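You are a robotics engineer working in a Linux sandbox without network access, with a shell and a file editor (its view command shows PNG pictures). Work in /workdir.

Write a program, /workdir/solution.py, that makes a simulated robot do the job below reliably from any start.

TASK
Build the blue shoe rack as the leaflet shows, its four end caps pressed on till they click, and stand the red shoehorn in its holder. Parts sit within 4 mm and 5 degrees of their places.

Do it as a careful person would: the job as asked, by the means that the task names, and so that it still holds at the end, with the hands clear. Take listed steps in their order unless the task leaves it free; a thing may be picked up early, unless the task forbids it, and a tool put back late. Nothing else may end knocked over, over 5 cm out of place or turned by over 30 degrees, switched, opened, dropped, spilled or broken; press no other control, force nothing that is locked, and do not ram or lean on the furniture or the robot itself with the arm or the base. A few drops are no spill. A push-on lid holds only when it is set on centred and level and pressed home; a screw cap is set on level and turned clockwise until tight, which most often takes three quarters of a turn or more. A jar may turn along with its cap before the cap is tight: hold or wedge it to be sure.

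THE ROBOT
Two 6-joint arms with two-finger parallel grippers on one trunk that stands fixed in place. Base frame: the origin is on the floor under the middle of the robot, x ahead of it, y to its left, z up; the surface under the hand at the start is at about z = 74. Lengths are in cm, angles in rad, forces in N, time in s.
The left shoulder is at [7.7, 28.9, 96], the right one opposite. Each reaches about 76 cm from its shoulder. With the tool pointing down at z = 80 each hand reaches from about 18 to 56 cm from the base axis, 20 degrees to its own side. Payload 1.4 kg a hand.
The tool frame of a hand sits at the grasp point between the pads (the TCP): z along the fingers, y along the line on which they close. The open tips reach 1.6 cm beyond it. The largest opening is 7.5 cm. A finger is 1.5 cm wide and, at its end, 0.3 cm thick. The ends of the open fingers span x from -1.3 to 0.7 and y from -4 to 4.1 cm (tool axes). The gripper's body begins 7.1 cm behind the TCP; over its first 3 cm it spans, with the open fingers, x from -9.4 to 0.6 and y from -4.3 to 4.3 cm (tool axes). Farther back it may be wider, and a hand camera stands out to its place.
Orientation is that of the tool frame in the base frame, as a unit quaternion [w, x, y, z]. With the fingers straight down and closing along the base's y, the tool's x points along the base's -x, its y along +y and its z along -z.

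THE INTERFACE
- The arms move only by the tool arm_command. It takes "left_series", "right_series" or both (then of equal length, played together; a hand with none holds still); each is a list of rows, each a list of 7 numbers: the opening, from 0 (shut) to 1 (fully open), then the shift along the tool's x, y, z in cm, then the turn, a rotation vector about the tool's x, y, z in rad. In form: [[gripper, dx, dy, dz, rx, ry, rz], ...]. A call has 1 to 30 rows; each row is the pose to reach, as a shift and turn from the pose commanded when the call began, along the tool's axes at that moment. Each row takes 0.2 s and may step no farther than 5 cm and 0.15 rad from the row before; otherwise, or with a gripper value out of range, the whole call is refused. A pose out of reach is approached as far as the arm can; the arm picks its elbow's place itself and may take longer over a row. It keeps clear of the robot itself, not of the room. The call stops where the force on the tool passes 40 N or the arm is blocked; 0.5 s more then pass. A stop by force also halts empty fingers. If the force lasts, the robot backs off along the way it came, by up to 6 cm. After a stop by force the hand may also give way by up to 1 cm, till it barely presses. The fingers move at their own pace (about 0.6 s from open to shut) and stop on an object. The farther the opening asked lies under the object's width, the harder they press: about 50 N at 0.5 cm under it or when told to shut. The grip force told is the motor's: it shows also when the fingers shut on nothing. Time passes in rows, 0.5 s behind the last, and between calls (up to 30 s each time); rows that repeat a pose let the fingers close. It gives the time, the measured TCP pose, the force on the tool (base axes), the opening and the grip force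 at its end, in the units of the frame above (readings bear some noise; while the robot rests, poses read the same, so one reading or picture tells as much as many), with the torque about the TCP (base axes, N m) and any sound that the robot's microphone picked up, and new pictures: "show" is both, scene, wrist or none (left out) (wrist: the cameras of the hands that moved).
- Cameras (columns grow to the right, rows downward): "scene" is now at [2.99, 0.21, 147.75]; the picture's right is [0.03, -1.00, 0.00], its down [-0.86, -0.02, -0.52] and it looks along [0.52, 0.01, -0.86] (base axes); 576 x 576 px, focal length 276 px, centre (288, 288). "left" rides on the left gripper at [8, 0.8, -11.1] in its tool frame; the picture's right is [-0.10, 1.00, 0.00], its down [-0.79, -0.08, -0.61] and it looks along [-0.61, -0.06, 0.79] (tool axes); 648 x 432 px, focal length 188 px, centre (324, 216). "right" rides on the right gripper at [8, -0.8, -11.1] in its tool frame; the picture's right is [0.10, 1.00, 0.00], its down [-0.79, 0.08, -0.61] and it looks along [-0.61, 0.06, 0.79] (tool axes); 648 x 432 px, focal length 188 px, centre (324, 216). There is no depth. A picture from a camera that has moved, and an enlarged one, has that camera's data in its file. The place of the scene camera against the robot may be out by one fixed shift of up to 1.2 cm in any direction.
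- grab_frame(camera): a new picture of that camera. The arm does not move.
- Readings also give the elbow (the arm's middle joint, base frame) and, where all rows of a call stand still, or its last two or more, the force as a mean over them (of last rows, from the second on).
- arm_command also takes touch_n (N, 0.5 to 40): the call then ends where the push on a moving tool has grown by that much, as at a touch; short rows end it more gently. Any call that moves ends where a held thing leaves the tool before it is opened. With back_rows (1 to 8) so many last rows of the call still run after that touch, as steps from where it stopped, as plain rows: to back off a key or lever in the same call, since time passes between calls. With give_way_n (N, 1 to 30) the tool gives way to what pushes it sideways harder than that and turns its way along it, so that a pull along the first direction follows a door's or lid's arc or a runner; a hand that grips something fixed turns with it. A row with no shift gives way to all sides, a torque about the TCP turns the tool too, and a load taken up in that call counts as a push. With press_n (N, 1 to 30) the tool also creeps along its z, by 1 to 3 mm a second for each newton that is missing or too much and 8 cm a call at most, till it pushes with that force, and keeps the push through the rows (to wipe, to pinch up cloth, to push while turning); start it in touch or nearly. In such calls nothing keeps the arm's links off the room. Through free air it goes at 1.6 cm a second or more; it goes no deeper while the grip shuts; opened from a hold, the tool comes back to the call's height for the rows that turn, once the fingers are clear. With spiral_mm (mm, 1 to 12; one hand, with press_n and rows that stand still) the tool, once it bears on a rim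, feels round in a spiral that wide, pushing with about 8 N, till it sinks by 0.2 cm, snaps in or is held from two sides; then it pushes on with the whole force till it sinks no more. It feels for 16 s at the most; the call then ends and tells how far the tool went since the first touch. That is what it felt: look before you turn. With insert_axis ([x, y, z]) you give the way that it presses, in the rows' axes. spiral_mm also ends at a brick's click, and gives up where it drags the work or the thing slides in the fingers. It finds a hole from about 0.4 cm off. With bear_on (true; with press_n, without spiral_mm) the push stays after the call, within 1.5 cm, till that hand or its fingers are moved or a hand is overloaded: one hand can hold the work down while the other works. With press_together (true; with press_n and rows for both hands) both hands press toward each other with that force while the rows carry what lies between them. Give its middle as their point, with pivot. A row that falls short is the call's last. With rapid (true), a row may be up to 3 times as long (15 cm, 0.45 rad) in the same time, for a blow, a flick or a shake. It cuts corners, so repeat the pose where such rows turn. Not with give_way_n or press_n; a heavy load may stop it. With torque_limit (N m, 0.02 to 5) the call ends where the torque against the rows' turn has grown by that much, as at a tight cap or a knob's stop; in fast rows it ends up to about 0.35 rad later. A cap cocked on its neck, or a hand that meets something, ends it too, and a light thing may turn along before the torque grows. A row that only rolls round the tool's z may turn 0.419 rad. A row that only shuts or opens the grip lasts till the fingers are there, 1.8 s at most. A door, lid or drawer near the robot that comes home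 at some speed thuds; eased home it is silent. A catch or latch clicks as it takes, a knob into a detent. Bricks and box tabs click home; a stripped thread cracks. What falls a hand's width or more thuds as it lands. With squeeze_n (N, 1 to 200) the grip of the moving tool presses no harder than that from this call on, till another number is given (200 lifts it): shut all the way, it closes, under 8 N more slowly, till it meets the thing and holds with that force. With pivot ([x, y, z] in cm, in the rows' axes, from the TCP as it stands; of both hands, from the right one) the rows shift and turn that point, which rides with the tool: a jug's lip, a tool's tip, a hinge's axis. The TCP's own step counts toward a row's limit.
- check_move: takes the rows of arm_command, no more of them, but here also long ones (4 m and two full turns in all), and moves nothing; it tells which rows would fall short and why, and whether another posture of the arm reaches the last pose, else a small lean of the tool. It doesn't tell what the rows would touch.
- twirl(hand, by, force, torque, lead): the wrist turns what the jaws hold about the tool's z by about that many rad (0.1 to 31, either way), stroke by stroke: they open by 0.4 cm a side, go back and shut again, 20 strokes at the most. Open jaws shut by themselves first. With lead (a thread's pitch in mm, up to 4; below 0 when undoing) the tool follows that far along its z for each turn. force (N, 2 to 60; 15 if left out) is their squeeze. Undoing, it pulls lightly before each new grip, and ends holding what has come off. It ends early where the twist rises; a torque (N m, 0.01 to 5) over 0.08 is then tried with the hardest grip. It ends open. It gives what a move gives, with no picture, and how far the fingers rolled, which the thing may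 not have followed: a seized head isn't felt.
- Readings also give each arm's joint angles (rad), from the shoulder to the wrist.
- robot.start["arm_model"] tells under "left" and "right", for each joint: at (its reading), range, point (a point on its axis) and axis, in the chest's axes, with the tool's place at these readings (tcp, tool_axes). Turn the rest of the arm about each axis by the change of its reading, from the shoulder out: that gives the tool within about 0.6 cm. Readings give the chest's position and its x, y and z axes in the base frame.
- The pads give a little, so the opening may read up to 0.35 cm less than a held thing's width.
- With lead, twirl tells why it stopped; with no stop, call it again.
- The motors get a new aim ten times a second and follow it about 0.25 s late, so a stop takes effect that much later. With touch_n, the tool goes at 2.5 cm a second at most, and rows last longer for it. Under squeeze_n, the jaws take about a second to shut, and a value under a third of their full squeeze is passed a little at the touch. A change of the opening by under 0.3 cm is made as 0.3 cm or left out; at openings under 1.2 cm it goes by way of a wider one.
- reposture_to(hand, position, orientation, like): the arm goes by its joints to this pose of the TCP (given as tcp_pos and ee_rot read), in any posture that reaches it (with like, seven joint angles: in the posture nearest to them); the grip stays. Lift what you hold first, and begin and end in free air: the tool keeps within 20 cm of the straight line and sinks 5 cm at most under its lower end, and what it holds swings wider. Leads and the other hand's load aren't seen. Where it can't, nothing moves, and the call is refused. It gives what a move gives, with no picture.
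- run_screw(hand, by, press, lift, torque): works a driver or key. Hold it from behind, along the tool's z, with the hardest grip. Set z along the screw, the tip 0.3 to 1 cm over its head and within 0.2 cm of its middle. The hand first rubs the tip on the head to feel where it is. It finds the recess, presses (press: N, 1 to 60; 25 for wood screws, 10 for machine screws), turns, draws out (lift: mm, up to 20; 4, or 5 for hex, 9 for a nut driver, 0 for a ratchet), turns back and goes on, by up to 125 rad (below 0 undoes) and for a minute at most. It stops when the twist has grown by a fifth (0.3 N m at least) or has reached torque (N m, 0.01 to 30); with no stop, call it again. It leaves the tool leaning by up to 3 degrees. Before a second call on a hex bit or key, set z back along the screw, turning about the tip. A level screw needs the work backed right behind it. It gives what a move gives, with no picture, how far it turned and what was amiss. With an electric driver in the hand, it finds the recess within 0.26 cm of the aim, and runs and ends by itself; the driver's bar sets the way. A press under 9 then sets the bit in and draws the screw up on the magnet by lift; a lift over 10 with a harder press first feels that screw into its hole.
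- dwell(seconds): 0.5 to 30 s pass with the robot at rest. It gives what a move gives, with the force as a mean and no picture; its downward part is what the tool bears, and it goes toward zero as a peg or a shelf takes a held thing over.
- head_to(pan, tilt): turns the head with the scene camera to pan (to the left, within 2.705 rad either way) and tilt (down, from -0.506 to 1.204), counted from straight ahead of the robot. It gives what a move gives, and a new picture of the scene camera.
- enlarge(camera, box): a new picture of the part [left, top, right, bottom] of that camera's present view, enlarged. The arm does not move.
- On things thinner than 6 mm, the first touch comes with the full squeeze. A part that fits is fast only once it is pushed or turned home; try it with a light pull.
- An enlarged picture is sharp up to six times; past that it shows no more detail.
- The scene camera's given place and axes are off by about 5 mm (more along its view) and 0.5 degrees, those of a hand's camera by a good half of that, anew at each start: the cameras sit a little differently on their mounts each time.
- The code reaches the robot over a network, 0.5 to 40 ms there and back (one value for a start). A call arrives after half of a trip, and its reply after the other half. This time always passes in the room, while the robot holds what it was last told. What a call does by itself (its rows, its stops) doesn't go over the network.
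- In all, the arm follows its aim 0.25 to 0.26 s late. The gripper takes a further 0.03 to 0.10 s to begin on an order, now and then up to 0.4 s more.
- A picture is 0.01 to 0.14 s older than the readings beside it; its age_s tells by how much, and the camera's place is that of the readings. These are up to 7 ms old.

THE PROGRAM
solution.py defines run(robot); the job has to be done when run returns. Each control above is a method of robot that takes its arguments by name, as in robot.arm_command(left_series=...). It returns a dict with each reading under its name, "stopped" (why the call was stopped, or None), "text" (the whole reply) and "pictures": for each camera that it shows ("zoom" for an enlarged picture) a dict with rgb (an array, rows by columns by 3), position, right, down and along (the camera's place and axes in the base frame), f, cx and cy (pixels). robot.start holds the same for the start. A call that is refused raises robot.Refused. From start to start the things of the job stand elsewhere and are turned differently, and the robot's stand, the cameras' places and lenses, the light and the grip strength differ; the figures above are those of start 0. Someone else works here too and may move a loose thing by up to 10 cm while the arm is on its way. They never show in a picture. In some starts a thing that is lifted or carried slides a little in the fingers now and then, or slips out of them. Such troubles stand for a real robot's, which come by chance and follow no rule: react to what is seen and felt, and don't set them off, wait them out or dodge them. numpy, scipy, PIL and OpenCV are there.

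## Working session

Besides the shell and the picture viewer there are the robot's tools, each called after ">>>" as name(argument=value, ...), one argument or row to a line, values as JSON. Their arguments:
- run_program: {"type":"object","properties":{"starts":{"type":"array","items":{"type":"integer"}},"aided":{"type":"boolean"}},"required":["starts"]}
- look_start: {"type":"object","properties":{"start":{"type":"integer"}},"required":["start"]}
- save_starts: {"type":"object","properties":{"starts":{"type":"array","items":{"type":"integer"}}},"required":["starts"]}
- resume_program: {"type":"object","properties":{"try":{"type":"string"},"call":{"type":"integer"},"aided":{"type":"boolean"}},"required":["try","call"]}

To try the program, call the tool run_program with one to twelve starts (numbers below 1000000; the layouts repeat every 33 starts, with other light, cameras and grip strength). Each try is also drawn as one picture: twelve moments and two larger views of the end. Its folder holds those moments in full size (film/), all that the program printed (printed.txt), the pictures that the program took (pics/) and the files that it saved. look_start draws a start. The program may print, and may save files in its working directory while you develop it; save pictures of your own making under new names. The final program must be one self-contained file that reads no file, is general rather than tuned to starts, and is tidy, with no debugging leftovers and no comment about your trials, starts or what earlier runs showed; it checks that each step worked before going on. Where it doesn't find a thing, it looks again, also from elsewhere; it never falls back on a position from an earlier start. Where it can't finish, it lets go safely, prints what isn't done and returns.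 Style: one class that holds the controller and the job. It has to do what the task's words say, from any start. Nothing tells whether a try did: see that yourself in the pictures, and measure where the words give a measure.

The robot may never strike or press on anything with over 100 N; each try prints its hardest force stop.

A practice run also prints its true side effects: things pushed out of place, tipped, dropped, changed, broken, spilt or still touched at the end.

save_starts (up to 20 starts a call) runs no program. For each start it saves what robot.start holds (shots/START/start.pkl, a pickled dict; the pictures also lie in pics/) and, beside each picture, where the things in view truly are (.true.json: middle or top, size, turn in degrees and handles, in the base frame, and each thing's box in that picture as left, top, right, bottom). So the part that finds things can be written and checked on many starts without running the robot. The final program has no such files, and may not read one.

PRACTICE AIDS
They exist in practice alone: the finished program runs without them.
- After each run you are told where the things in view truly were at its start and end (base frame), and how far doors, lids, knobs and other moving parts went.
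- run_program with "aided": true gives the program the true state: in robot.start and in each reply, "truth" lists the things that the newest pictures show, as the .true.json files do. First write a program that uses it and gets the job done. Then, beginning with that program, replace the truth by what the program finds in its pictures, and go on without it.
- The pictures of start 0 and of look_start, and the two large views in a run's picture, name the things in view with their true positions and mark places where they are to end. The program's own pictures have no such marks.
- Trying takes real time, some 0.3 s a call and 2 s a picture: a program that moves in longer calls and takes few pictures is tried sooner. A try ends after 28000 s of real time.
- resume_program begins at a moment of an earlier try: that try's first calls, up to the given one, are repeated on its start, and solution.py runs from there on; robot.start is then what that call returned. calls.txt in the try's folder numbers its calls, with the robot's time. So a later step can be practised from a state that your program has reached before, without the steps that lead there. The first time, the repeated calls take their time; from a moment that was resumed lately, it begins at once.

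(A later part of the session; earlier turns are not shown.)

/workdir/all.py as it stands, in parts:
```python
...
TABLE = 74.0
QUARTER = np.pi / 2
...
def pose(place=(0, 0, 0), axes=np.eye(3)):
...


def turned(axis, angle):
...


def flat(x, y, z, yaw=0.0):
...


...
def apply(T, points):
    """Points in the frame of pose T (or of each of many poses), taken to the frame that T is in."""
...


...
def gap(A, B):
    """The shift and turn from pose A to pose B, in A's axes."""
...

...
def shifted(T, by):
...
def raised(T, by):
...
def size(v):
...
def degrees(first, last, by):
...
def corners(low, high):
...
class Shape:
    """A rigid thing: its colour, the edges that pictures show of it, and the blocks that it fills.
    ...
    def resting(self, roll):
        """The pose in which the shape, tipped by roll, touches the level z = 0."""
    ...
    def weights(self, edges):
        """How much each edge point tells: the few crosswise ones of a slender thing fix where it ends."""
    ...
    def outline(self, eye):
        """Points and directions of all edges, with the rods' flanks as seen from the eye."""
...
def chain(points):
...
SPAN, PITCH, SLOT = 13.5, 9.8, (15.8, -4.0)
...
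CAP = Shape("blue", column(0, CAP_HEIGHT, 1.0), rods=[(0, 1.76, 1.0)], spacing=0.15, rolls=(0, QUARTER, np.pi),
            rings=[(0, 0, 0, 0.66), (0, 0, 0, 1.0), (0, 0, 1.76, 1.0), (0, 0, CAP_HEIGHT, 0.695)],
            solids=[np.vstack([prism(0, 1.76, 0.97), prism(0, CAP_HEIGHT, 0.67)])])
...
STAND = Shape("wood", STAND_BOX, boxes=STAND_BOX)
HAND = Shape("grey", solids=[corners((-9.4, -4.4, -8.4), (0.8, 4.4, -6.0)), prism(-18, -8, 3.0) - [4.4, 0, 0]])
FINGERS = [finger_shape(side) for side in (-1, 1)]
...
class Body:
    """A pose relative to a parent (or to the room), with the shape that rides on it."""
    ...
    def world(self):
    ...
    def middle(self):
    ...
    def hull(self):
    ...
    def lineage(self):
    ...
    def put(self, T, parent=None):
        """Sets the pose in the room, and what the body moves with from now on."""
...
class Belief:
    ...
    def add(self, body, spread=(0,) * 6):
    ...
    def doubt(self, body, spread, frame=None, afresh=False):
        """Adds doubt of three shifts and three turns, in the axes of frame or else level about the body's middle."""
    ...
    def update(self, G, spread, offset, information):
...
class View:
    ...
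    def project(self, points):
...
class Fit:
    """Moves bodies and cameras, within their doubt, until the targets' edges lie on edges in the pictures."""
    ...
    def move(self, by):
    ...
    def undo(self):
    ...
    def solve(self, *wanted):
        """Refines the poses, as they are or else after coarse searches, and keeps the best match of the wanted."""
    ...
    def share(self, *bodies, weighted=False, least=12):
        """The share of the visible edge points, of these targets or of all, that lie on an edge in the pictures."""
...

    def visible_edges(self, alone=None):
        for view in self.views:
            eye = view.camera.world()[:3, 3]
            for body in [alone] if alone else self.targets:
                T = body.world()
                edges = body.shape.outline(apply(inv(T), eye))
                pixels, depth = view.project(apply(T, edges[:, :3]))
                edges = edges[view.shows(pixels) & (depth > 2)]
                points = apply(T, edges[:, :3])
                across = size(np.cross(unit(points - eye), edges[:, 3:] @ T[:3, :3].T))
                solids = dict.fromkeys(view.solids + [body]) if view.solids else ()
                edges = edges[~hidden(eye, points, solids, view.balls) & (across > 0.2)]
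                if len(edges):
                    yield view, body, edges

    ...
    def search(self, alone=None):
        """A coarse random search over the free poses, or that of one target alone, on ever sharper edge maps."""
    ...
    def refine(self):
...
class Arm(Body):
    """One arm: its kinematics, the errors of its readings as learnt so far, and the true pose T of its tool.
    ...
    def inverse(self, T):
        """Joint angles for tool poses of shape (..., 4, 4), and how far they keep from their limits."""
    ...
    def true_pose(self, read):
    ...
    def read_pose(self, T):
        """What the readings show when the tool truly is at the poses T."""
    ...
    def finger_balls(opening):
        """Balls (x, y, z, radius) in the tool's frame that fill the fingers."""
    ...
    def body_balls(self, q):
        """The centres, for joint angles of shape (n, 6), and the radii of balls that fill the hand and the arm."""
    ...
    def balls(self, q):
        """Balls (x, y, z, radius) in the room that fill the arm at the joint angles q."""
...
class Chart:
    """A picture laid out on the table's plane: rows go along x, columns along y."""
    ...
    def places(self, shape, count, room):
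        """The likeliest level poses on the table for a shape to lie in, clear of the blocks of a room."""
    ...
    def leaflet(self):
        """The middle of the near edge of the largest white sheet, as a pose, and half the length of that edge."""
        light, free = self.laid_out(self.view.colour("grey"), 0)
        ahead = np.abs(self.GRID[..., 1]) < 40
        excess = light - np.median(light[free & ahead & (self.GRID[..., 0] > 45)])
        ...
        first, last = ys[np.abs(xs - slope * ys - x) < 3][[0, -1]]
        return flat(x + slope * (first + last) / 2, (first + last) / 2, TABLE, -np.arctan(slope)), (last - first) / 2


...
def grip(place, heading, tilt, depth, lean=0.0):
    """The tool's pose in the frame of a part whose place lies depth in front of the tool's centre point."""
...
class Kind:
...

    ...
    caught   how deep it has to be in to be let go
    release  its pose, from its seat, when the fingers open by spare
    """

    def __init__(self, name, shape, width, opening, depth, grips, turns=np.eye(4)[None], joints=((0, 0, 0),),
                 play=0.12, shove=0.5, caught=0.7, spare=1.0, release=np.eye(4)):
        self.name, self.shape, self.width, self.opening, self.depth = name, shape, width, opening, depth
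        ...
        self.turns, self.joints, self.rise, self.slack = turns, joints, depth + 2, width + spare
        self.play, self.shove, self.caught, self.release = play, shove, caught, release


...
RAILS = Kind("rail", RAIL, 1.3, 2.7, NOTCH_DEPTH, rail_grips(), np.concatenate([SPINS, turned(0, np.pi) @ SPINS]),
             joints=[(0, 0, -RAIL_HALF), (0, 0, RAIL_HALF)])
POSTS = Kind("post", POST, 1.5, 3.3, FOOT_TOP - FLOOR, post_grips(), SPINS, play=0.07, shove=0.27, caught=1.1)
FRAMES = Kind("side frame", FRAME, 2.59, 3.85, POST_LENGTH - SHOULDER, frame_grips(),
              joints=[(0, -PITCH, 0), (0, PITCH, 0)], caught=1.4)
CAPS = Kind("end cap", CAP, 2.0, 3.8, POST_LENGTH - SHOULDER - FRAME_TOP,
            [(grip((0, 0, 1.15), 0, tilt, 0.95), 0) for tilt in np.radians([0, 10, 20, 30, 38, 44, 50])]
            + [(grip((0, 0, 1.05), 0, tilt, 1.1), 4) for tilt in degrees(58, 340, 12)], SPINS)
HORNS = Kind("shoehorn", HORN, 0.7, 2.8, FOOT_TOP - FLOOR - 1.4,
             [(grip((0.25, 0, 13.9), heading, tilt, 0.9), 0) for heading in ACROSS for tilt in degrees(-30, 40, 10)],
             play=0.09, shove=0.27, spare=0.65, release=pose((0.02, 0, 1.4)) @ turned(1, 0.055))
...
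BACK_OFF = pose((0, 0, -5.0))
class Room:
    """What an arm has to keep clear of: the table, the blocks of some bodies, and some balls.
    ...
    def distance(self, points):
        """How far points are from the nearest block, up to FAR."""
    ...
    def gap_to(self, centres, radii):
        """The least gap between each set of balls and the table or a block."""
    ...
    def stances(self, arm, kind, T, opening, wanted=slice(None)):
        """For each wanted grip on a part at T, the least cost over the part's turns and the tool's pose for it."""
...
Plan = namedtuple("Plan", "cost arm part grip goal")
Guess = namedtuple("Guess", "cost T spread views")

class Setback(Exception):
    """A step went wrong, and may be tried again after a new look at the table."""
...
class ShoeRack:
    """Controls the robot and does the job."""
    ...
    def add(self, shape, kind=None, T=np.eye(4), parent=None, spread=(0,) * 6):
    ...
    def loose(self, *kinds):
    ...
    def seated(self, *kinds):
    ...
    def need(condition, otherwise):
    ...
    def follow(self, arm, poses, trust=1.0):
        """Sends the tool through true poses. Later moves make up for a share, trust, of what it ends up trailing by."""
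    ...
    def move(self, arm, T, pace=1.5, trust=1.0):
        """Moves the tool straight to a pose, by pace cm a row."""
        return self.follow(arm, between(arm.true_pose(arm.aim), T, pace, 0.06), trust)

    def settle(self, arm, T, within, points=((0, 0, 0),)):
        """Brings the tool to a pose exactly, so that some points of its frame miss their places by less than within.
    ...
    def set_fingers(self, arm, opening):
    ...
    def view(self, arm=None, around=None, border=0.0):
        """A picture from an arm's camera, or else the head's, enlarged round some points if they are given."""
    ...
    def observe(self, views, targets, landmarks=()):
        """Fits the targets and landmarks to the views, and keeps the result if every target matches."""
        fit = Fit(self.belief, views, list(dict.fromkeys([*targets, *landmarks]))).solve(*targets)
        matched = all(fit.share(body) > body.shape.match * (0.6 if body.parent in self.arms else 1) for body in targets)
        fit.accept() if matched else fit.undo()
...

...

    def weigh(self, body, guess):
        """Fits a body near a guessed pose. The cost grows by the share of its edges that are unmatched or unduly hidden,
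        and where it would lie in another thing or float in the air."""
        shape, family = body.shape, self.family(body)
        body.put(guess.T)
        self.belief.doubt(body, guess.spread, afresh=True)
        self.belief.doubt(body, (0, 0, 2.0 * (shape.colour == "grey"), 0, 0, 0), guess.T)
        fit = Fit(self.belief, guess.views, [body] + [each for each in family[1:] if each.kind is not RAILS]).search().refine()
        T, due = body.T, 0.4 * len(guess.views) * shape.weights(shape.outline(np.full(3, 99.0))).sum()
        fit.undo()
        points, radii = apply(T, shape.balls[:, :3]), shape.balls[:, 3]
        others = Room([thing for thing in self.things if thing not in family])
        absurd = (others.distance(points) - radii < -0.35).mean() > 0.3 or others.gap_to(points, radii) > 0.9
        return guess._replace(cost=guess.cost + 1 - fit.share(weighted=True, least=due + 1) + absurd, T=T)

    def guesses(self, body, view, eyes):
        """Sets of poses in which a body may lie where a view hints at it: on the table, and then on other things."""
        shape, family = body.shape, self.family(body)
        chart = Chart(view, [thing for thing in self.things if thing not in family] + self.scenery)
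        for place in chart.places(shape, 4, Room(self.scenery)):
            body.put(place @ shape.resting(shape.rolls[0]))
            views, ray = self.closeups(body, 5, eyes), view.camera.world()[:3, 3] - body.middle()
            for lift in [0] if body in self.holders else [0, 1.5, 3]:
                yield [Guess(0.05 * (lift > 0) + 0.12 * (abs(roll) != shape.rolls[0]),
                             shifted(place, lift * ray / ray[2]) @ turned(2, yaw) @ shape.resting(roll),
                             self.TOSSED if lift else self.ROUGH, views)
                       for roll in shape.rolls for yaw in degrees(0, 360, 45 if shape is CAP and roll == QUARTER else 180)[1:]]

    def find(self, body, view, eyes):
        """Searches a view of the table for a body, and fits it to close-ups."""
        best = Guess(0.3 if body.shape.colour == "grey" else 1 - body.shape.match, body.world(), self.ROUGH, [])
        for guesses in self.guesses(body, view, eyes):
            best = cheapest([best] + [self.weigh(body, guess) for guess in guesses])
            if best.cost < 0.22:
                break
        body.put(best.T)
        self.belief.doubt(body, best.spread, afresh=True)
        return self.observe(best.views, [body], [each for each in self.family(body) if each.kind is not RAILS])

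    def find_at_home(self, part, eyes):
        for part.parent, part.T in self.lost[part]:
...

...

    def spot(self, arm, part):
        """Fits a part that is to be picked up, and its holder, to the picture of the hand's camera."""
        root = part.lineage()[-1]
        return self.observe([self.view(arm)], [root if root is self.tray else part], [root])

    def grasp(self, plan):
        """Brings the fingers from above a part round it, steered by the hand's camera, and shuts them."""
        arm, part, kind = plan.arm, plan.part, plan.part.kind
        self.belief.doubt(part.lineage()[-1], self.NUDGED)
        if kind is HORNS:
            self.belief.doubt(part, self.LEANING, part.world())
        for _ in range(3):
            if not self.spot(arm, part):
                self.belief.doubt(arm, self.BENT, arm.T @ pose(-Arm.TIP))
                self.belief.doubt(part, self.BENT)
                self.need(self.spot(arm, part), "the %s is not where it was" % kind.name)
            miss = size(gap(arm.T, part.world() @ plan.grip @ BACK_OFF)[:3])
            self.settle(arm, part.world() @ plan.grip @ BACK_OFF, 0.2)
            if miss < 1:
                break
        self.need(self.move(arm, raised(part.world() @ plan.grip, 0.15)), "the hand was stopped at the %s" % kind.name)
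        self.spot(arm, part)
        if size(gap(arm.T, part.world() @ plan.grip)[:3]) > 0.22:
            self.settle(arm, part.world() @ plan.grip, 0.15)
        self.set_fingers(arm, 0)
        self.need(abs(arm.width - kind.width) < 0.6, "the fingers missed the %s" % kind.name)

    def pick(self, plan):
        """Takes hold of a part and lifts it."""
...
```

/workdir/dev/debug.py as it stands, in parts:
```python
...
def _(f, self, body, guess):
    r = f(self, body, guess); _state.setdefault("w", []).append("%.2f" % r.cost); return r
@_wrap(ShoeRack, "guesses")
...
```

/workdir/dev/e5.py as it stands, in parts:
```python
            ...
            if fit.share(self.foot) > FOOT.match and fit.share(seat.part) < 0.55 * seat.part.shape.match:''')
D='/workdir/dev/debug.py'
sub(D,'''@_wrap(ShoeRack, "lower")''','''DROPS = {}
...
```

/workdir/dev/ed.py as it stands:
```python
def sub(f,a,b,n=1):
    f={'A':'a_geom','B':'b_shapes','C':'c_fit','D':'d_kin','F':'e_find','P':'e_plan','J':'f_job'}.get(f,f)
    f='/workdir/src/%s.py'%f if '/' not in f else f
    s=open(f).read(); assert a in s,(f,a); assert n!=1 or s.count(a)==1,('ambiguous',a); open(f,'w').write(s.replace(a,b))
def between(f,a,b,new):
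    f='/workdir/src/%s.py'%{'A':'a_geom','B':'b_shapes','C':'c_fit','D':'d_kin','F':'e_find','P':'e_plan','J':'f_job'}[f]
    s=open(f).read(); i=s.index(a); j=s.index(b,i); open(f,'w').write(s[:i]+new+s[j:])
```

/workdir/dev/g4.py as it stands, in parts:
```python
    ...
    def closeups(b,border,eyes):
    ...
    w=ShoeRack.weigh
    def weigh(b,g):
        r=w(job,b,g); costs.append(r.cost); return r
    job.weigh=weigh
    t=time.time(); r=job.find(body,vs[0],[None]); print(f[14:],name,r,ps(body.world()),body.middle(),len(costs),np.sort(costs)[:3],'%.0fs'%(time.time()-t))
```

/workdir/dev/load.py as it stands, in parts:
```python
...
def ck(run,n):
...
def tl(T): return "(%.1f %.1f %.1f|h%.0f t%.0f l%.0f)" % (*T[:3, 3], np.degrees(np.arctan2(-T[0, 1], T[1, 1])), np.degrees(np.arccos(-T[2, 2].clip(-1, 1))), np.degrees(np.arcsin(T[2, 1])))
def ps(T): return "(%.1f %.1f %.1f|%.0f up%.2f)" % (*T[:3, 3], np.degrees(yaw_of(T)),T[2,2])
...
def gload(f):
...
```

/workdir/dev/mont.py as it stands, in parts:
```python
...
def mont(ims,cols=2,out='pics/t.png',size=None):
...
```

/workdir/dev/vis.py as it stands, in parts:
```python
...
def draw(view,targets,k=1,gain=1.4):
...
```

```bash
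cd /workdir/dev; python3 - <<'E'
from ed import *
sub('C','''    def visible_edges(self, alone=None):''','''    def evidence(self):
        """By how much the edge points that are matched outweigh those that are not."""
        return sum(weights @ (good - 0.55) for _, weights, good in self.matches)

    def visible_edges(self, alone=None):''')
sub('J','Guess = namedtuple("Guess", "cost T spread views")','Guess = namedtuple("Guess", "T spread views odds share evidence", defaults=(1, 0, 0))')
between('J','    def weigh(','    def find_at_home','''    def weigh(self, body, guess):
        """Fits a body near a guessed pose. Edges that are unduly hidden count against it, and so does a pose in which
        it would lie in another thing or float in the air."""
        shape, family = body.shape, self.family(body)
        body.put(guess.T)
        self.belief.doubt(body, guess.spread, afresh=True)
        self.belief.doubt(body, (0, 0, 2.0 * (shape.colour == "grey"), 0, 0, 0), guess.T)
        fit = Fit(self.belief, guess.views, [body] + [each for each in family[1:] if each.kind is not RAILS]).search().refine()
        T, due = body.T, 0.4 * len(guess.views) * shape.weights(shape.outline(np.full(3, 99.0))).sum()
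        fit.undo()
        points, radii = apply(T, shape.balls[:, :3]), shape.balls[:, 3]
        others = Room([thing for thing in self.things if thing not in family])
        possible = (others.distance(points) - radii < -0.35).mean() < 0.3 and others.gap_to(points, radii) < 0.9
        return guess._replace(T=T, share=possible * fit.share(weighted=True, least=due + 1), evidence=guess.odds * fit.evidence())

    def guesses(self, body, view, eyes):
        """Sets of poses in which a body may lie where a view hints at it: on the table, and then on other things."""
        shape, family = body.shape, self.family(body)
        chart = Chart(view, [thing for thing in self.things if thing not in family] + self.scenery)
        for place in chart.places(shape, 4, Room(self.scenery)):
            body.put(place @ shape.resting(shape.rolls[0]))
            views, ray = self.closeups(body, 5, eyes), view.camera.world()[:3, 3] - body.middle()
            for lift in [0] if body in self.holders else [0, 1.5, 3]:
                yield [Guess(shifted(place, lift * ray / ray[2]) @ turned(2, yaw) @ shape.resting(roll),
                             self.TOSSED if lift else self.ROUGH, views, 1 - 0.2 * (lift > 0) - 0.15 * (roll != 0))
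                       for roll in shape.rolls for yaw in degrees(0, 360, 45 if shape is CAP and roll == QUARTER else 180)[1:]]

    def find(self, body, view, eyes):
        """Searches a view of the table for a body, and fits it to close-ups."""
        least, found = 0.7 if body.shape.colour == "grey" else body.shape.match, []
        for guesses in self.guesses(body, view, eyes):
            found += [guess for guess in (self.weigh(body, guess) for guess in guesses) if guess.share > least]
            if any(guess.share > 0.78 for guess in found):
                break
        if not found:
            return False
        best = max(found, key=lambda guess: guess.evidence)
        body.put(best.T)
        self.belief.doubt(body, best.spread, afresh=True)
        return self.observe(best.views, [body], [each for each in self.family(body) if each.kind is not RAILS])

''')
sub('J','''        shape, family = body.shape, self.family(body)
        body.put(guess.T)
''','''        shape, family = body.shape, self.family(body)
        body.put(guess.T)
''')
sub('J','''        least, found = 0.7 if body.shape.colour == "grey" else body.shape.match, []
''','''        least, found, last = 0.7 if body.shape.colour == "grey" else body.shape.match, [], body.world()
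''')
sub('J','''        if not found:
            return False
        best = max(found, key=lambda guess: guess.evidence)
''','''        best = max(found, key=lambda guess: guess.evidence, default=Guess(last, self.ROUGH, []))
''')
sub('J','''        matched = all(fit.share(body) > body.shape.match * (0.6 if body.parent in self.arms else 1) for body in targets)''',
'''        matched = all(fit.share(body) > (body.kind if body.kind and body.parent in self.arms else body.shape).match for body in targets)''')
sub('P','''    release  its pose''','''    match    the share of its edges that has to be found while it is held
    release  its pose''')
sub('P','play=0.12, shove=0.5, caught=0.7, spare=1.0,','play=0.12, shove=0.5, caught=0.7, match=0.35, spare=1.0,')
sub('P','self.play, self.shove, self.caught, self.release = play, shove, caught, release','self.play, self.shove, self.caught, self.match, self.release = play, shove, caught, match, release')
sub('P','(0, PITCH, 0)], caught=1.4)','(0, PITCH, 0)], caught=1.4, match=0.72)')
sub('P','''            + [(grip((0, 0, 1.05), 0, tilt, 1.1), 4)''','''            + [(grip((0, 0, 1.5), 0, tilt, 1.35), 5) for tilt in np.radians([51, 54.5])]
            + [(grip((0, 0, 1.05), 0, tilt, 1.1), 4)''')
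sub('J','''        """Moves the tool straight to a pose, by pace cm a row."""
        return self.follow(arm, between(arm.true_pose(arm.aim), T, pace, 0.06), trust)''','''        """Moves the tool straight to a pose, by pace cm a row at most, and so slowly that the soft wrist keeps up."""
        start = arm.true_pose(arm.aim)
        rows = np.abs(arm.inverse(T)[0] - arm.inverse(start)[0])[2:].max() / 0.022
        return self.follow(arm, between(start, T, min(pace, (size(gap(start, T)[:3]) + 0.1) / (rows + 0.1)), 0.06), trust)''')
between('J','    def spot(','        self.set_fingers(arm, 0)\n        self.need(abs','''    def spot(self, arm, part):
        """Fits a part that is to be picked up, and its holder, to the picture of the hand's camera."""
        root, views = part.lineage()[-1], [self.view(arm)]
        for _ in range(3):
            if self.observe(views, [root if root is self.tray else part], [root]):
                return
            self.belief.doubt(arm, self.BENT, arm.T @ pose(-Arm.TIP))
            self.belief.doubt(part, self.BENT)
            self.belief.doubt(root, self.NUDGED)
        raise Setback("the %s is not where it was" % part.kind.name)

    def grasp(self, plan):
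        """Brings the fingers from above a part round it, steered by the hand's camera, and shuts them."""
        arm, part, kind = plan.arm, plan.part, plan.part.kind
        self.belief.doubt(part.lineage()[-1], self.NUDGED)
        if kind is HORNS:
            self.belief.doubt(part, self.LEANING, part.world())
        for _ in range(3):
            self.spot(arm, part)
            miss = size(gap(arm.T, part.world() @ plan.grip @ BACK_OFF)[:3])
            self.settle(arm, part.world() @ plan.grip @ BACK_OFF, 0.2)
            if miss < 1:
                break
        self.need(self.move(arm, raised(part.world() @ plan.grip, 0.15)), "the hand was stopped at the %s" % kind.name)
        self.spot(arm, part)
        if size(gap(arm.T, part.world() @ plan.grip)[:3]) > 0.22:
            self.settle(arm, part.world() @ plan.grip, 0.15)
''')
sub('/workdir/dev/debug.py','.append("%.2f" % r.cost)','.append("%.0f/%.0f" % (100 * r.share, r.evidence))')
sub('/workdir/dev/g4.py','costs.append(r.cost)','costs.append("%.0f/%.0f"%(100*r.share,r.evidence))')
sub('/workdir/dev/g4.py',"body.middle(),len(costs),np.sort(costs)[:3],","len(costs),*costs[:12],")
E
(python3 g4.py '023_start[1]*' FRAME  > /tmp/a.txt 2>&1 &  python3 g4.py '023_start[3]*' FRAME FOOT STAND > /tmp/b.txt 2>&1;  python3 g4.py '022_start1' CAP >> /tmp/b.txt 2>&1; wait); cat /tmp/a.txt /tmp/b.txt
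```

```text
023_start10/g004.pkl FRAME True (65.0 -19.7 74.0|-91 up1.00) 8 94/230 74/92 62/30 85/150 73/67 82/84 96/131 85/112 2s
023_start10/g005.pkl FRAME True (53.0 -11.5 74.0|-84 up1.00) 8 92/221 73/89 62/29 84/143 74/72 82/86 97/133 86/119 2s
023_start10/g012.pkl FRAME True (47.1 -14.2 74.0|-83 up1.00) 8 90/593 65/162 55/2 80/359 66/118 69/142 83/282 78/257 5s
023_start10/g013.pkl FRAME True (26.7 -22.2 75.3|-100 up0.00) 8 51/-31 75/214 83/255 61/42 76/123 68/94 58/19 63/47 4s
023_start10/g014.pkl FRAME True (26.2 -22.0 75.3|-106 up0.00) 8 48/-57 74/203 81/244 59/26 73/106 66/74 55/1 61/36 5s
023_start10/g015.pkl FRAME True (55.1 8.7 75.3|3 up-0.00) 8 61/83 82/440 92/505 72/209 85/286 77/237 64/101 71/151 9s
023_start10/g016.pkl FRAME True (55.1 8.7 75.3|-6 up-0.00) 8 61/89 82/433 92/499 73/216 86/295 77/233 65/103 72/165 9s
023_start10/g017.pkl FRAME True (55.1 8.9 75.3|-5 up-0.00) 8 62/101 83/443 93/519 73/220 88/309 78/241 65/104 73/170 7s
023_start10/g018.pkl FRAME True (55.3 8.8 75.3|-8 up-0.00) 8 62/97 83/443 92/505 73/217 90/326 77/234 64/98 75/193 8s
023_start10/g019.pkl FRAME True (55.2 8.7 75.3|-7 up-0.00) 8 62/103 82/435 92/500 73/218 86/296 78/242 65/107 73/171 7s
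023_start11/g004.pkl FRAME True (51.2 -21.4 74.0|-82 up1.00) 8 93/227 71/79 60/19 85/149 69/53 79/75 93/122 81/99 2s
023_start11/g005.pkl FRAME True (76.9 -30.1 74.0|8 up1.00) 8 80/109 95/198 84/123 68/50 83/81 73/62 86/107 97/123 2s
023_start12/g004.pkl FRAME True (54.1 -15.0 74.0|90 up1.00) 8 61/37 100/223 87/136 52/-16 63/29 76/67 91/115 77/82 2s
023_start12/g005.pkl FRAME True (30.9 -24.7 74.0|-161 up1.00) 8 82/138 47/-45 40/-78 72/73 57/6 48/-27 60/20 72/53 3s
023_start19/g004.pkl FRAME True (52.5 -28.1 74.0|-85 up1.00) 8 97/246 73/87 62/28 88/164 74/73 82/85 96/131 85/113 2s
023_start19/g005.pkl FRAME True (59.5 -19.3 74.0|78 up1.00) 8 75/118 97/215 94/167 73/91 84/108 91/114 94/124 89/128 2s
023_start19/g012.pkl FRAME True (52.6 -27.6 74.0|-86 up1.00) 8 95/643 71/236 63/100 88/442 74/197 79/227 90/329 83/294 7s
023_start3/g004.pkl FRAME True (58.4 -2.1 74.0|175 up1.00) 8 55/2 99/206 88/133 47/-41 59/16 80/72 95/116 71/57 2s
023_start3/g005.pkl FRAME True (52.7 -22.6 74.0|91 up1.00) 8 62/43 100/224 88/139 54/-7 64/36 80/78 95/128 77/85 2s
023_start3/g010.pkl FRAME True (28.4 -30.1 75.3|111 up0.00) 8 48/-60 76/220 84/251 57/12 70/106 65/64 56/7 60/46 4s
023_start3/g011.pkl FRAME True (32.1 -35.2 75.3|21 up-0.00) 8 87/352 60/44 72/131 96/393 78/165 96/231 79/137 65/71 4s
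023_start3/g012.pkl FRAME True (32.2 -35.4 75.3|24 up-0.00) 8 86/344 61/51 73/136 96/391 79/171 95/229 79/139 66/80 3s
023_start3/g013.pkl FRAME True (28.4 -32.0 75.3|32 up0.00) 8 84/273 55/-4 63/62 92/295 81/158 78/138 67/77 71/101 4s
023_start3/g014.pkl FRAME True (59.3 -43.1 75.3|7 up-0.00) 8 84/473 62/85 71/177 91/501 74/204 90/298 78/197 65/109 9s
023_start3/g015.pkl FRAME True (30.2 -24.4 75.3|-123 up-0.00) 8 86/266 59/33 69/103 96/291 79/156 81/160 70/96 68/90 4s
023_start3/g016.pkl FRAME True (43.3 -46.5 74.0|-100 up1.00) 8 94/407 75/164 65/72 87/281 66/78 81/157 93/225 76/145 4s
023_start34/g004.pkl FRAME True (53.6 -27.8 74.0|85 up1.00) 8 59/23 95/199 83/119 50/-24 60/19 74/60 89/107 72/64 2s
023_start34/g005.pkl FRAME True (29.1 -20.3 74.0|170 up1.00) 8 62/43 98/217 87/134 54/-7 62/28 79/77 94/124 73/68 2s
023_start3/g001.pkl FOOT True (37.1 -2.4 74.0|-84 up1.00) 2 95/591 92/539 2s
023_start34/g001.pkl FOOT True (57.3 -7.1 74.0|-89 up1.00) 2 95/590 92/536 2s
023_start3/g003.pkl STAND True (53.9 -30.3 74.0|-11 up1.00) 2 93/400 72/195 6s
023_start34/g003.pkl STAND True (54.4 -46.3 74.0|-3 up1.00) 2 89/279 79/201 5s
022_start1/g006.pkl CAP True (53.3 -38.5 74.0|-180 up1.00) 12 94/68 94/68 59/5 31/-31 72/24 37/-24 34/-22 37/-29 77/35 38/-28 79/36 79/36 2s
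022_start1/g007.pkl CAP True (49.7 -34.1 74.0|-180 up1.00) 12 95/69 95/68 58/5 34/-27 72/24 31/-32 32/-24 39/-26 74/29 47/-12 78/33 78/33 1s
022_start1/g012.pkl CAP True (51.7 -54.1 74.0|0 up1.00) 36 74/22 74/23 32/-0 28/-30 56/1 31/-10 31/9 27/-35 54/-1 41/-13 60/6 60/6 4s
022_start1/g013.pkl CAP False (49.7 -51.7 79.1|180 up-1.00) 36 0/24 0/24 0/-7 0/-30 0/-1 0/-12 0/9 0/-30 0/-2 0/-13 0/5 0/5 4s
022_start1/g017.pkl CAP False (49.7 -51.7 79.1|180 up-1.00) 36 0/32 0/32 0/1 0/-23 0/7 0/-7 0/10 0/-24 0/4 0/-5 0/17 0/17 4s
022_start1/g024.pkl CAP False (49.7 -51.7 79.1|180 up-1.00) 36 0/32 0/32 0/1 0/-27 0/8 0/-4 0/10 0/-28 0/4 0/-4 0/16 0/16 4s
022_start1/g028.pkl CAP True (47.2 -55.4 74.0|-180 up1.00) 48 26/-144 26/-145 27/-125 14/-193 15/-153 12/-172 16/-172 27/-115 11/-157 10/-214 22/-155 23/-152 10s
022_start1/g029.pkl CAP False (46.8 42.8 79.1|180 up-1.00) 72 24/-151 25/-149 26/-131 15/-186 15/-153 11/-175 22/-146 24/-128 11/-157 10/-216 23/-153 23/-151 14s
022_start1/g030.pkl CAP False (52.9 42.1 79.1|180 up-1.00) 72 21/-142 18/-157 26/-117 16/-136 24/-108 12/-161 26/-98 20/-115 18/-104 13/-186 18/-152 14/-138 7s
```

```bash
cd /workdir/dev; python3 - <<'E'
from ed import *
sub('J','0.15 * (roll != 0)','0.08 * (roll != 0)')
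E
grep checkpoint ../runs/023_start3/log.txt | tail -2; grep checkpoint ../runs/023_start46/log.txt | awk '$1>430 && $1<460';  grep checkpoint ../runs/023_start46/log.txt | tail -2; cat > q7.py <<'E'
from load import *
def last(run): return int(sorted(glob.glob('/workdir/runs/%s/ck*'%run))[-1][-8:-4])
for run in ('023_start3','023_start46'):
    job=ck(run,last(run)); 
    for cap in job.loose(CAPS):
        print(run,ps(cap.world()))
        for without in ([],job.seated(POSTS,FRAMES,CAPS)):
          for arm in job.arms:
            room=job.room(arm,[cap,*without]); c,tools=room.stances(arm,CAPS,cap.world(),CAPS.opening)
            print('  ',arm.side,len(without),c[:10], 'd',size(cap.middle()[:2]-arm.base[:2]))
            if size(cap.middle()[:2]-arm.base[:2])<72:
              for k in (6,7,8):
                T=cap.world()@CAPS.turns@CAPS.grips[k]; m=arm.inverse(T)[1]; T=T[m.argmax()][None]; f=arm.finger_balls(3.8)
                print('      ',k,tl(T[0]),m.max().round(2),arm.inverse(arm.read_pose(T))[1],room.gap_to(apply(T,f[:,:3]),f[:,3]),room.gap_to(*arm.body_balls(arm.inverse(T)[0])))
E
python3 q7.py
```

```text
2906 checkpoint 1997 advance
    _wrap(ShoeRack, _n)(lambda f, self, *a, _n=_n, **k: (_checkpoint(self, _n), f(self, *a, **k))[1])
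 437 checkpoint 264 review
 450 checkpoint 282 advance
1184 checkpoint 760 advance
    _wrap(ShoeRack, _n)(lambda f, self, *a, _n=_n, **k: (_checkpoint(self, _n), f(self, *a, **k))[1])
023_start3 (74.5 -28.9 74.0|180 up1.00)
   left 0 [inf inf inf inf inf inf inf inf inf inf] d 90.37395740108877
   right 0 [inf inf inf inf inf inf inf inf inf inf] d 68.51314197661137
       6 (73.8 -28.9 75.8|h-0 t50 l0) 0.21 [0.33] [-1.424] [-1.5]
       7 (73.5 -28.9 76.3|h-0 t51 l0) 0.31 [0.413] [-1.394] [-1.459]
       8 (73.4 -28.9 76.3|h-0 t55 l0) 0.45 [0.533] [-1.416] [-1.5]
   left 9 [inf inf inf inf inf inf inf inf inf inf] d 90.37395740108877
   right 9 [inf inf inf inf inf inf inf inf inf inf] d 68.51314197661137
       6 (73.8 -28.9 75.8|h-0 t50 l0) 0.21 [0.33] [-1.424] [-1.5]
       7 (73.5 -28.9 76.3|h-0 t51 l0) 0.31 [0.413] [-1.394] [-1.459]
       8 (73.4 -28.9 76.3|h-0 t55 l0) 0.45 [0.533] [-1.416] [-1.5]
023_start46 (69.2 0.6 74.0|-180 up1.00)
   left 0 [inf inf inf inf inf inf inf inf inf inf] d 69.7299419684975
       6 (68.6 0.9 75.8|h-30 t50 l-0) -0.13 [-0.23] [0.225] [-3.406]
       7 (68.3 1.1 76.3|h-30 t51 l-0) 0.09 [-0.109] [0.828] [-1.689]
       8 (68.3 1.1 76.3|h-30 t54 l-0) 0.29 [0.174] [0.815] [-0.996]
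   right 0 [inf inf inf inf inf inf inf inf inf inf] d 70.20699409531807
       6 (68.6 0.2 75.8|h30 t50 l0) -0.28 [0.095] [0.225] [-3.605]
       7 (68.3 0.0 76.3|h30 t51 l0) -0.04 [0.22] [0.828] [-3.791]
       8 (68.3 0.0 76.3|h30 t54 l0) 0.22 [0.38] [0.815] [-4.072]
   left 9 [  inf   inf   inf   inf   inf   inf   inf   inf 4.947   inf] d 69.7299419684975
       6 (68.6 0.9 75.8|h-30 t50 l-0) -0.13 [-0.23] [0.225] [1.23]
       7 (68.3 1.1 76.3|h-30 t51 l-0) 0.09 [-0.109] [0.828] [1.573]
       8 (68.3 1.1 76.3|h-30 t54 l-0) 0.29 [0.174] [0.815] [0.646]
   right 9 [  inf   inf   inf   inf   inf   inf   inf   inf 3.922   inf] d 70.20699409531807
       6 (68.6 0.2 75.8|h30 t50 l0) -0.28 [0.095] [0.225] [0.582]
       7 (68.3 0.0 76.3|h30 t51 l0) -0.04 [0.22] [0.828] [0.604]
       8 (68.3 0.0 76.3|h30 t54 l0) 0.22 [0.38] [0.815] [0.537]
```

```bash
cd /workdir/dev; cat > q8.py <<'E'
from load import *
def last(run): return int(sorted(glob.glob('/workdir/runs/%s/ck*'%run))[-1][-8:-4])
for run in sorted(glob.glob('/workdir/runs/02[13]*')):
    run=run[14:]; job=ShoeRack.__new__(ShoeRack); job.__dict__.update(pickle.loads(zlib.decompress(open(sorted(glob.glob('/workdir/runs/%s/ck*'%run))[-1],'rb').read())))
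    w,l=job.scenery[1:3]; print(run,'wall',ps(l.world()*0+w.world()),'leaflet',ps(l.world()),l.shape.blocks[0][1][1].round(1))
d=gload('/workdir/runs/023_start3/g004.pkl'); job=d['job']; v=d['views'][0]
im=np.clip(v.rgb*1.2,0,255).astype(np.uint8); im=cv2.resize(im,None,fx=3,fy=3)
for p in v.project(job.scenery[2].hull())[0]: cv2.circle(im,tuple((p*3).astype(int)),4,(255,0,0),-1)
mont([im[350:1150,400:1500]],1)
E
python3 q8.py; grep handiness ../runs/023_start3/log.txt | head -14
```

```text
021_start0 wall (45.0 -49.6 74.0|-2 up1.00) leaflet (75.6 7.8 74.0|-0 up1.00) 21.4
021_start1 wall (45.0 -60.8 74.0|-6 up1.00) leaflet (78.0 3.0 74.0|-6 up1.00) 21.4
021_start11 wall (45.0 -54.0 74.0|-2 up1.00) leaflet (70.7 13.6 74.0|3 up1.00) 21.6
021_start13 wall (45.0 -52.8 74.0|-2 up1.00) leaflet (77.1 5.8 74.0|-9 up1.00) 21.4
021_start14 wall (45.0 -54.0 74.0|-1 up1.00) leaflet (72.3 -7.0 74.0|6 up1.00) 21.4
021_start15 wall (45.0 -42.4 74.0|4 up1.00) leaflet (76.7 21.0 74.0|9 up1.00) 18.6
021_start16 wall (45.0 -52.0 74.0|4 up1.00) leaflet (75.6 10.4 74.0|-0 up1.00) 21.6
021_start17 wall (45.0 -54.4 74.0|6 up1.00) leaflet (67.2 12.6 74.0|-0 up1.00) 21.8
021_start18 wall (45.0 -50.0 74.0|-1 up1.00) leaflet (69.5 2.6 74.0|-9 up1.00) 21.4
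021_start3 wall (45.0 -56.4 74.0|0 up1.00) leaflet (70.4 -4.0 74.0|-0 up1.00) 21.6
021_start5 wall (45.0 -50.4 74.0|1 up1.00) leaflet (72.1 14.4 74.0|3 up1.00) 21.6
021_start7 wall (45.0 -52.0 74.0|-2 up1.00) leaflet (72.8 7.6 74.0|-6 up1.00) 21.6
023_start10 wall (45.0 -50.8 74.0|4 up1.00) leaflet (76.2 8.8 74.0|6 up1.00) 21.6
023_start11 wall (45.0 -53.6 74.0|-2 up1.00) leaflet (70.9 14.6 74.0|3 up1.00) 21.4
023_start12 wall (45.0 -50.0 74.0|5 up1.00) leaflet (67.2 17.2 74.0|-0 up1.00) 21.6
023_start19 wall (45.0 -57.2 74.0|6 up1.00) leaflet (74.0 -10.0 74.0|6 up1.00) 21.6
023_start2 wall (45.0 -57.2 74.0|4 up1.00) leaflet (68.1 -1.0 74.0|6 up1.00) 21.4
023_start3 wall (45.0 -56.8 74.0|1 up1.00) leaflet (70.3 -4.0 74.0|3 up1.00) 21.6
023_start34 wall (45.0 -61.6 74.0|-6 up1.00) leaflet (79.3 2.6 74.0|-7 up1.00) 21.4
023_start4 wall (45.0 -48.8 74.0|6 up1.00) leaflet (76.1 -1.4 74.0|14 up1.00) 21.0
023_start46 wall (45.0 -53.6 74.0|-2 up1.00) leaflet (77.1 4.4 74.0|-9 up1.00) 21.2
023_start6 wall (45.0 -52.0 74.0|-2 up1.00) leaflet (70.5 -6.0 74.0|-3 up1.00) 21.6
023_start8 wall (45.0 -45.6 74.0|1 up1.00) leaflet (77.6 12.6 74.0|-0 up1.00) 21.4
023_start9 wall (45.0 -52.8 74.0|-0 up1.00) leaflet (71.1 -1.4 74.0|-9 up1.00) 21.4
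 314  handiness FRAME(58.1 -2.3 74.0|175)   => 3.48
 314  handiness FRAME(58.1 -2.3 74.0|175) => 2.74
 314  handiness FRAME(52.3 -22.8 74.0|91)   => 0.23
 314  handiness FRAME(52.3 -22.8 74.0|91) => 0.77
 314  handiness CAP(37.2 -38.8 74.0|180)   => 0.25
 314  handiness CAP(37.2 -38.8 74.0|180) => 0.25
 314  handiness CAP(43.3 -40.6 74.0|-180)   => 0.25
 314  handiness CAP(43.3 -40.6 74.0|-180) => 0.25
 314  handiness CAP(58.3 -48.4 74.0|-180)   => 1.35
 314  handiness CAP(58.3 -48.4 74.0|-180) => 1.35
 314  handiness CAP(74.4 -29.1 74.0|180)   => inf
 314  handiness CAP(74.4 -29.1 74.0|180) => inf
 644    handiness FRAME(58.1 -2.3 74.0|175) => 3.26
2906    handiness CAP(74.5 -28.9 74.0|180) => inf
```

View /workdir/pics/t.png

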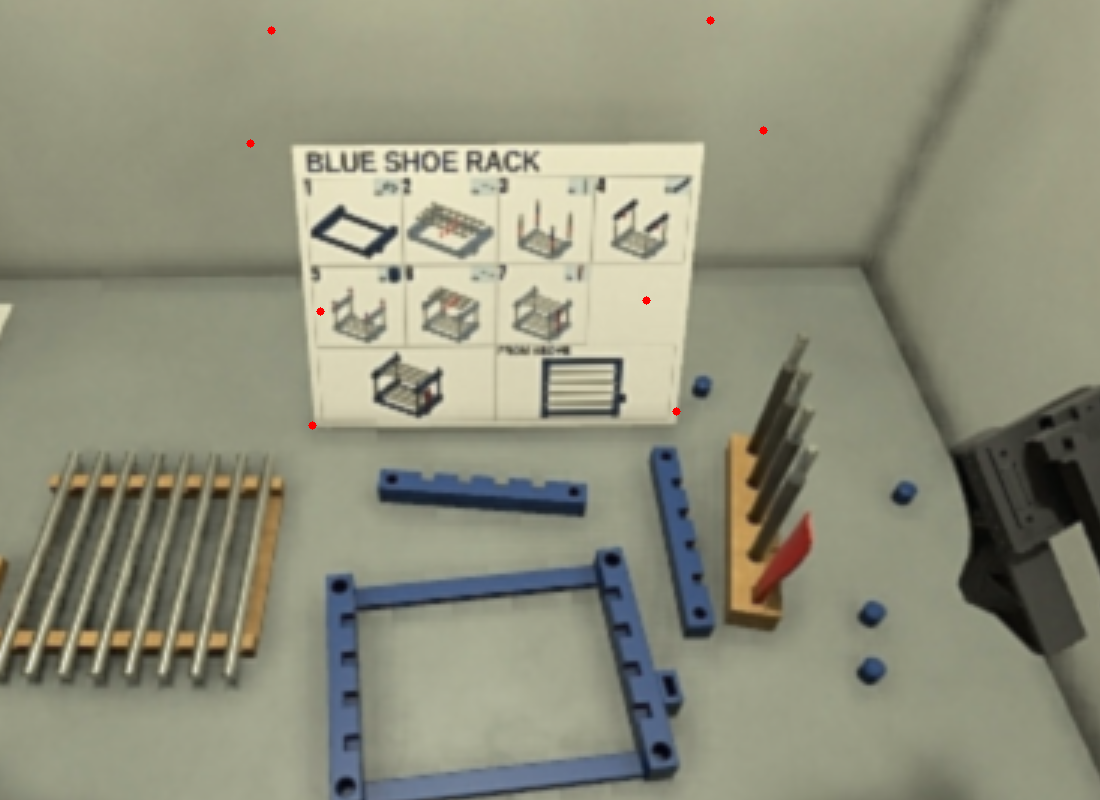

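```bash
cd /workdir/dev; cat > q9.py <<'E'
from load import *
from scipy.optimize import least_squares
d=gload('/workdir/runs/023_start3/g004.pkl'); job=d['job']; v=d['views'][0]
px=(np.array([(313,429),(676,426),(293,145),(704,142)])+[400,350]+.5)/3-.5
def pts(p):
    T=flat(p[0],p[1],TABLE,p[2])@turned(1,p[3]); return apply(T,[(0,p[4],0),(0,-p[4],0),(0,p[4],p[5]),(0,-p[4],p[5])])
r=least_squares(lambda p:(v.project(pts(p))[0]-px).ravel(),[70,-4,0,.3,21.5,30]); print(r.x,np.degrees(r.x[2:4]),r.fun)
E
python3 q9.py; cd ../runs; ls 023_start3/pics | head -50 | tr '\n' ' '; grep -m3 -B1 -A3 overlook 023_start3/log.txt | cut -c1-120
```

```text
[69.005 -3.832  0.01   0.56  21.29  30.458] [ 0.594 32.061] [ 0.249 -0.065  0.163  0.062 -0.221 -0.178 -0.143  0.182]
000_left.json 000_left.png 000_right.json 000_right.png 000_scene.json 000_scene.png 001_scene.json 001_scene.png 010_zoom.json 010_zoom.png 011_zoom.json 011_zoom.png 012_scene.json 012_scene.png 013_zoom.json 013_zoom.png 014_zoom.json 014_zoom.png 015_zoom.json 015_zoom.png 016_scene.json 016_scene.png 017_scene.json 017_scene.png 018_zoom.json 018_zoom.png 019_zoom.json 019_zoom.png 020_zoom.json 020_zoom.png 021_zoom.json 021_zoom.png 022_zoom.json 022_zoom.png 023_zoom.json 023_zoom.png 028_left.json 028_left.png 031_left.json 031_left.png 037_right.json 037_right.png 040_right.json 040_right.png 047_left.json 047_left.png 052_left.json 052_left.png 056_left.json 056_left.png   17   find CAP(74.7 -28.8 74.0|-180)   => True
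  17  overlook left  c21
  17   path left 2.2 2 to (29.1 5.3 99.0|h-47 t17 l0) gaps [2.5 2.5]
  37  obs#12 OK FOOT 0.89/1365 TRAY 0.86/337 FRAME 0.96/301 moved 1.23 
  37  overlook left  c24
  37   path left 2.2 2 to (37.9 31.7 99.0|h3 t17 l0) gaps [2.5 2.5]
  42  obs#13 OK TRAY 0.85/721 FOOT 0.97/713 FRAME 0.95/358 moved 0.42 
  42  overlook right  c26
  42   path left 2.2 2 to (27.2 30.1 111.9|h-26 t43 l14) gaps [2.5 2.5]
  48   path right 2.2 2 to (28.1 -11.3 99.0|h40 t17 l-0) gaps [2.5 2.5]
  55  obs#14 OK FOOT 0.94/1326 STAND 0.88/245 FRAME 0.90/305 moved 1.45 
```

```bash
cd /workdir/dev; python3 - <<'E'
from ed import *
sub('B','''HAND = Shape(''','''LEAFLET = Shape("grey", [(-0.3, -21.5, 0), (15, 21.5, 31)], solids=[corners((0.1, -21.3, 0), (0.4, 21.3, 30.5))],
                lines=chain([(0, -21.3, 0), (0, 21.3, 0), (0, 21.3, 30.5), (0, -21.3, 30.5), (0, -21.3, 0)]))
HAND = Shape(''')
sub('F','''        """The middle of the near edge of the largest white sheet, as a pose, and half the length of that edge."""''','''        """The rough pose of the largest white sheet, which leans back from the middle of its near edge."""''')
sub('F','''-np.arctan(slope)), (last - first) / 2''','''-np.arctan(slope)) @ turned(1, 0.56)''')
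E
cat > q10.py <<'E'
from load import *
ims=[]
for f in sorted(glob.glob('/workdir/runs/02[23]*/g004.pkl')):
    d=gload(f); job=d['job']; v=d['views'][0]
    b=Body(Chart(v,job.things).leaflet(),LEAFLET); T0=b.T; job.belief.add(b); job.belief.doubt(b,(1.5,2.5,0,0,0.04,0.06),b.T@turned(1,-.56))
    fit=Fit(job.belief,[v],[b]).solve(b); print(f[14:26],ps(T0),ps(b.T),'lean %.1f'%np.degrees(np.arccos(b.T[2,2])),'%.2f'%fit.share(b))
    ims.append(draw(v,[b],2,1.1)[280:560,340:760])
mont(ims,4)
E
python3 q10.py
```

```text
022_start1/g (77.6 3.4 74.0|-7 up0.85) (76.8 3.5 74.0|-7 up0.85) lean 32.0 1.00
022_start13/ (76.8 5.8 74.0|-9 up0.85) (76.2 5.9 74.0|-7 up0.84) lean 33.2 0.97
022_start16/ (75.3 9.8 74.0|3 up0.85) (74.9 9.5 74.0|2 up0.85) lean 32.0 1.00
022_start19/ (73.9 -9.8 74.0|6 up0.85) (73.4 -9.9 74.0|5 up0.85) lean 31.7 1.00
022_start4/g (76.2 -1.4 74.0|14 up0.85) (75.3 -1.5 74.0|12 up0.85) lean 31.4 1.00
022_start8/g (77.6 12.6 74.0|0 up0.85) (77.5 12.5 74.0|-0 up0.84) lean 32.5 1.00
023_start10/ (76.2 8.8 74.0|6 up0.85) (75.4 8.5 74.0|5 up0.85) lean 31.6 1.00
023_start11/ (70.9 14.6 74.0|3 up0.85) (70.4 14.0 74.0|5 up0.85) lean 31.7 1.00
023_start12/ (67.6 17.4 74.0|0 up0.85) (65.5 16.9 74.0|-0 up0.86) lean 31.0 1.00
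023_start19/ (74.0 -10.0 74.0|6 up0.85) (73.4 -9.9 74.0|5 up0.85) lean 31.6 1.00
023_start2/g (68.1 -1.0 74.0|6 up0.85) (67.3 -1.2 74.0|7 up0.86) lean 30.9 1.00
023_start3/g (70.3 -4.0 74.0|3 up0.85) (69.3 -3.8 74.0|1 up0.85) lean 31.4 1.00
023_start34/ (79.3 2.6 74.0|-9 up0.85) (78.9 2.6 74.0|-7 up0.84) lean 32.9 1.00
023_start4/g (76.2 -1.4 74.0|14 up0.85) (75.3 -1.5 74.0|12 up0.85) lean 31.4 1.00
023_start46/ (77.1 4.4 74.0|-9 up0.85) (76.3 4.3 74.0|-7 up0.85) lean 31.8 1.00
023_start6/g (70.5 -5.8 74.0|-6 up0.85) (69.4 -5.5 74.0|-6 up0.86) lean 31.2 1.00
023_start8/g (77.6 12.6 74.0|0 up0.85) (77.5 12.5 74.0|-0 up0.84) lean 32.5 1.00
023_start9/g (71.2 -1.4 74.0|-9 up0.85) (69.8 -0.8 74.0|-10 up0.85) lean 31.4 1.00
```

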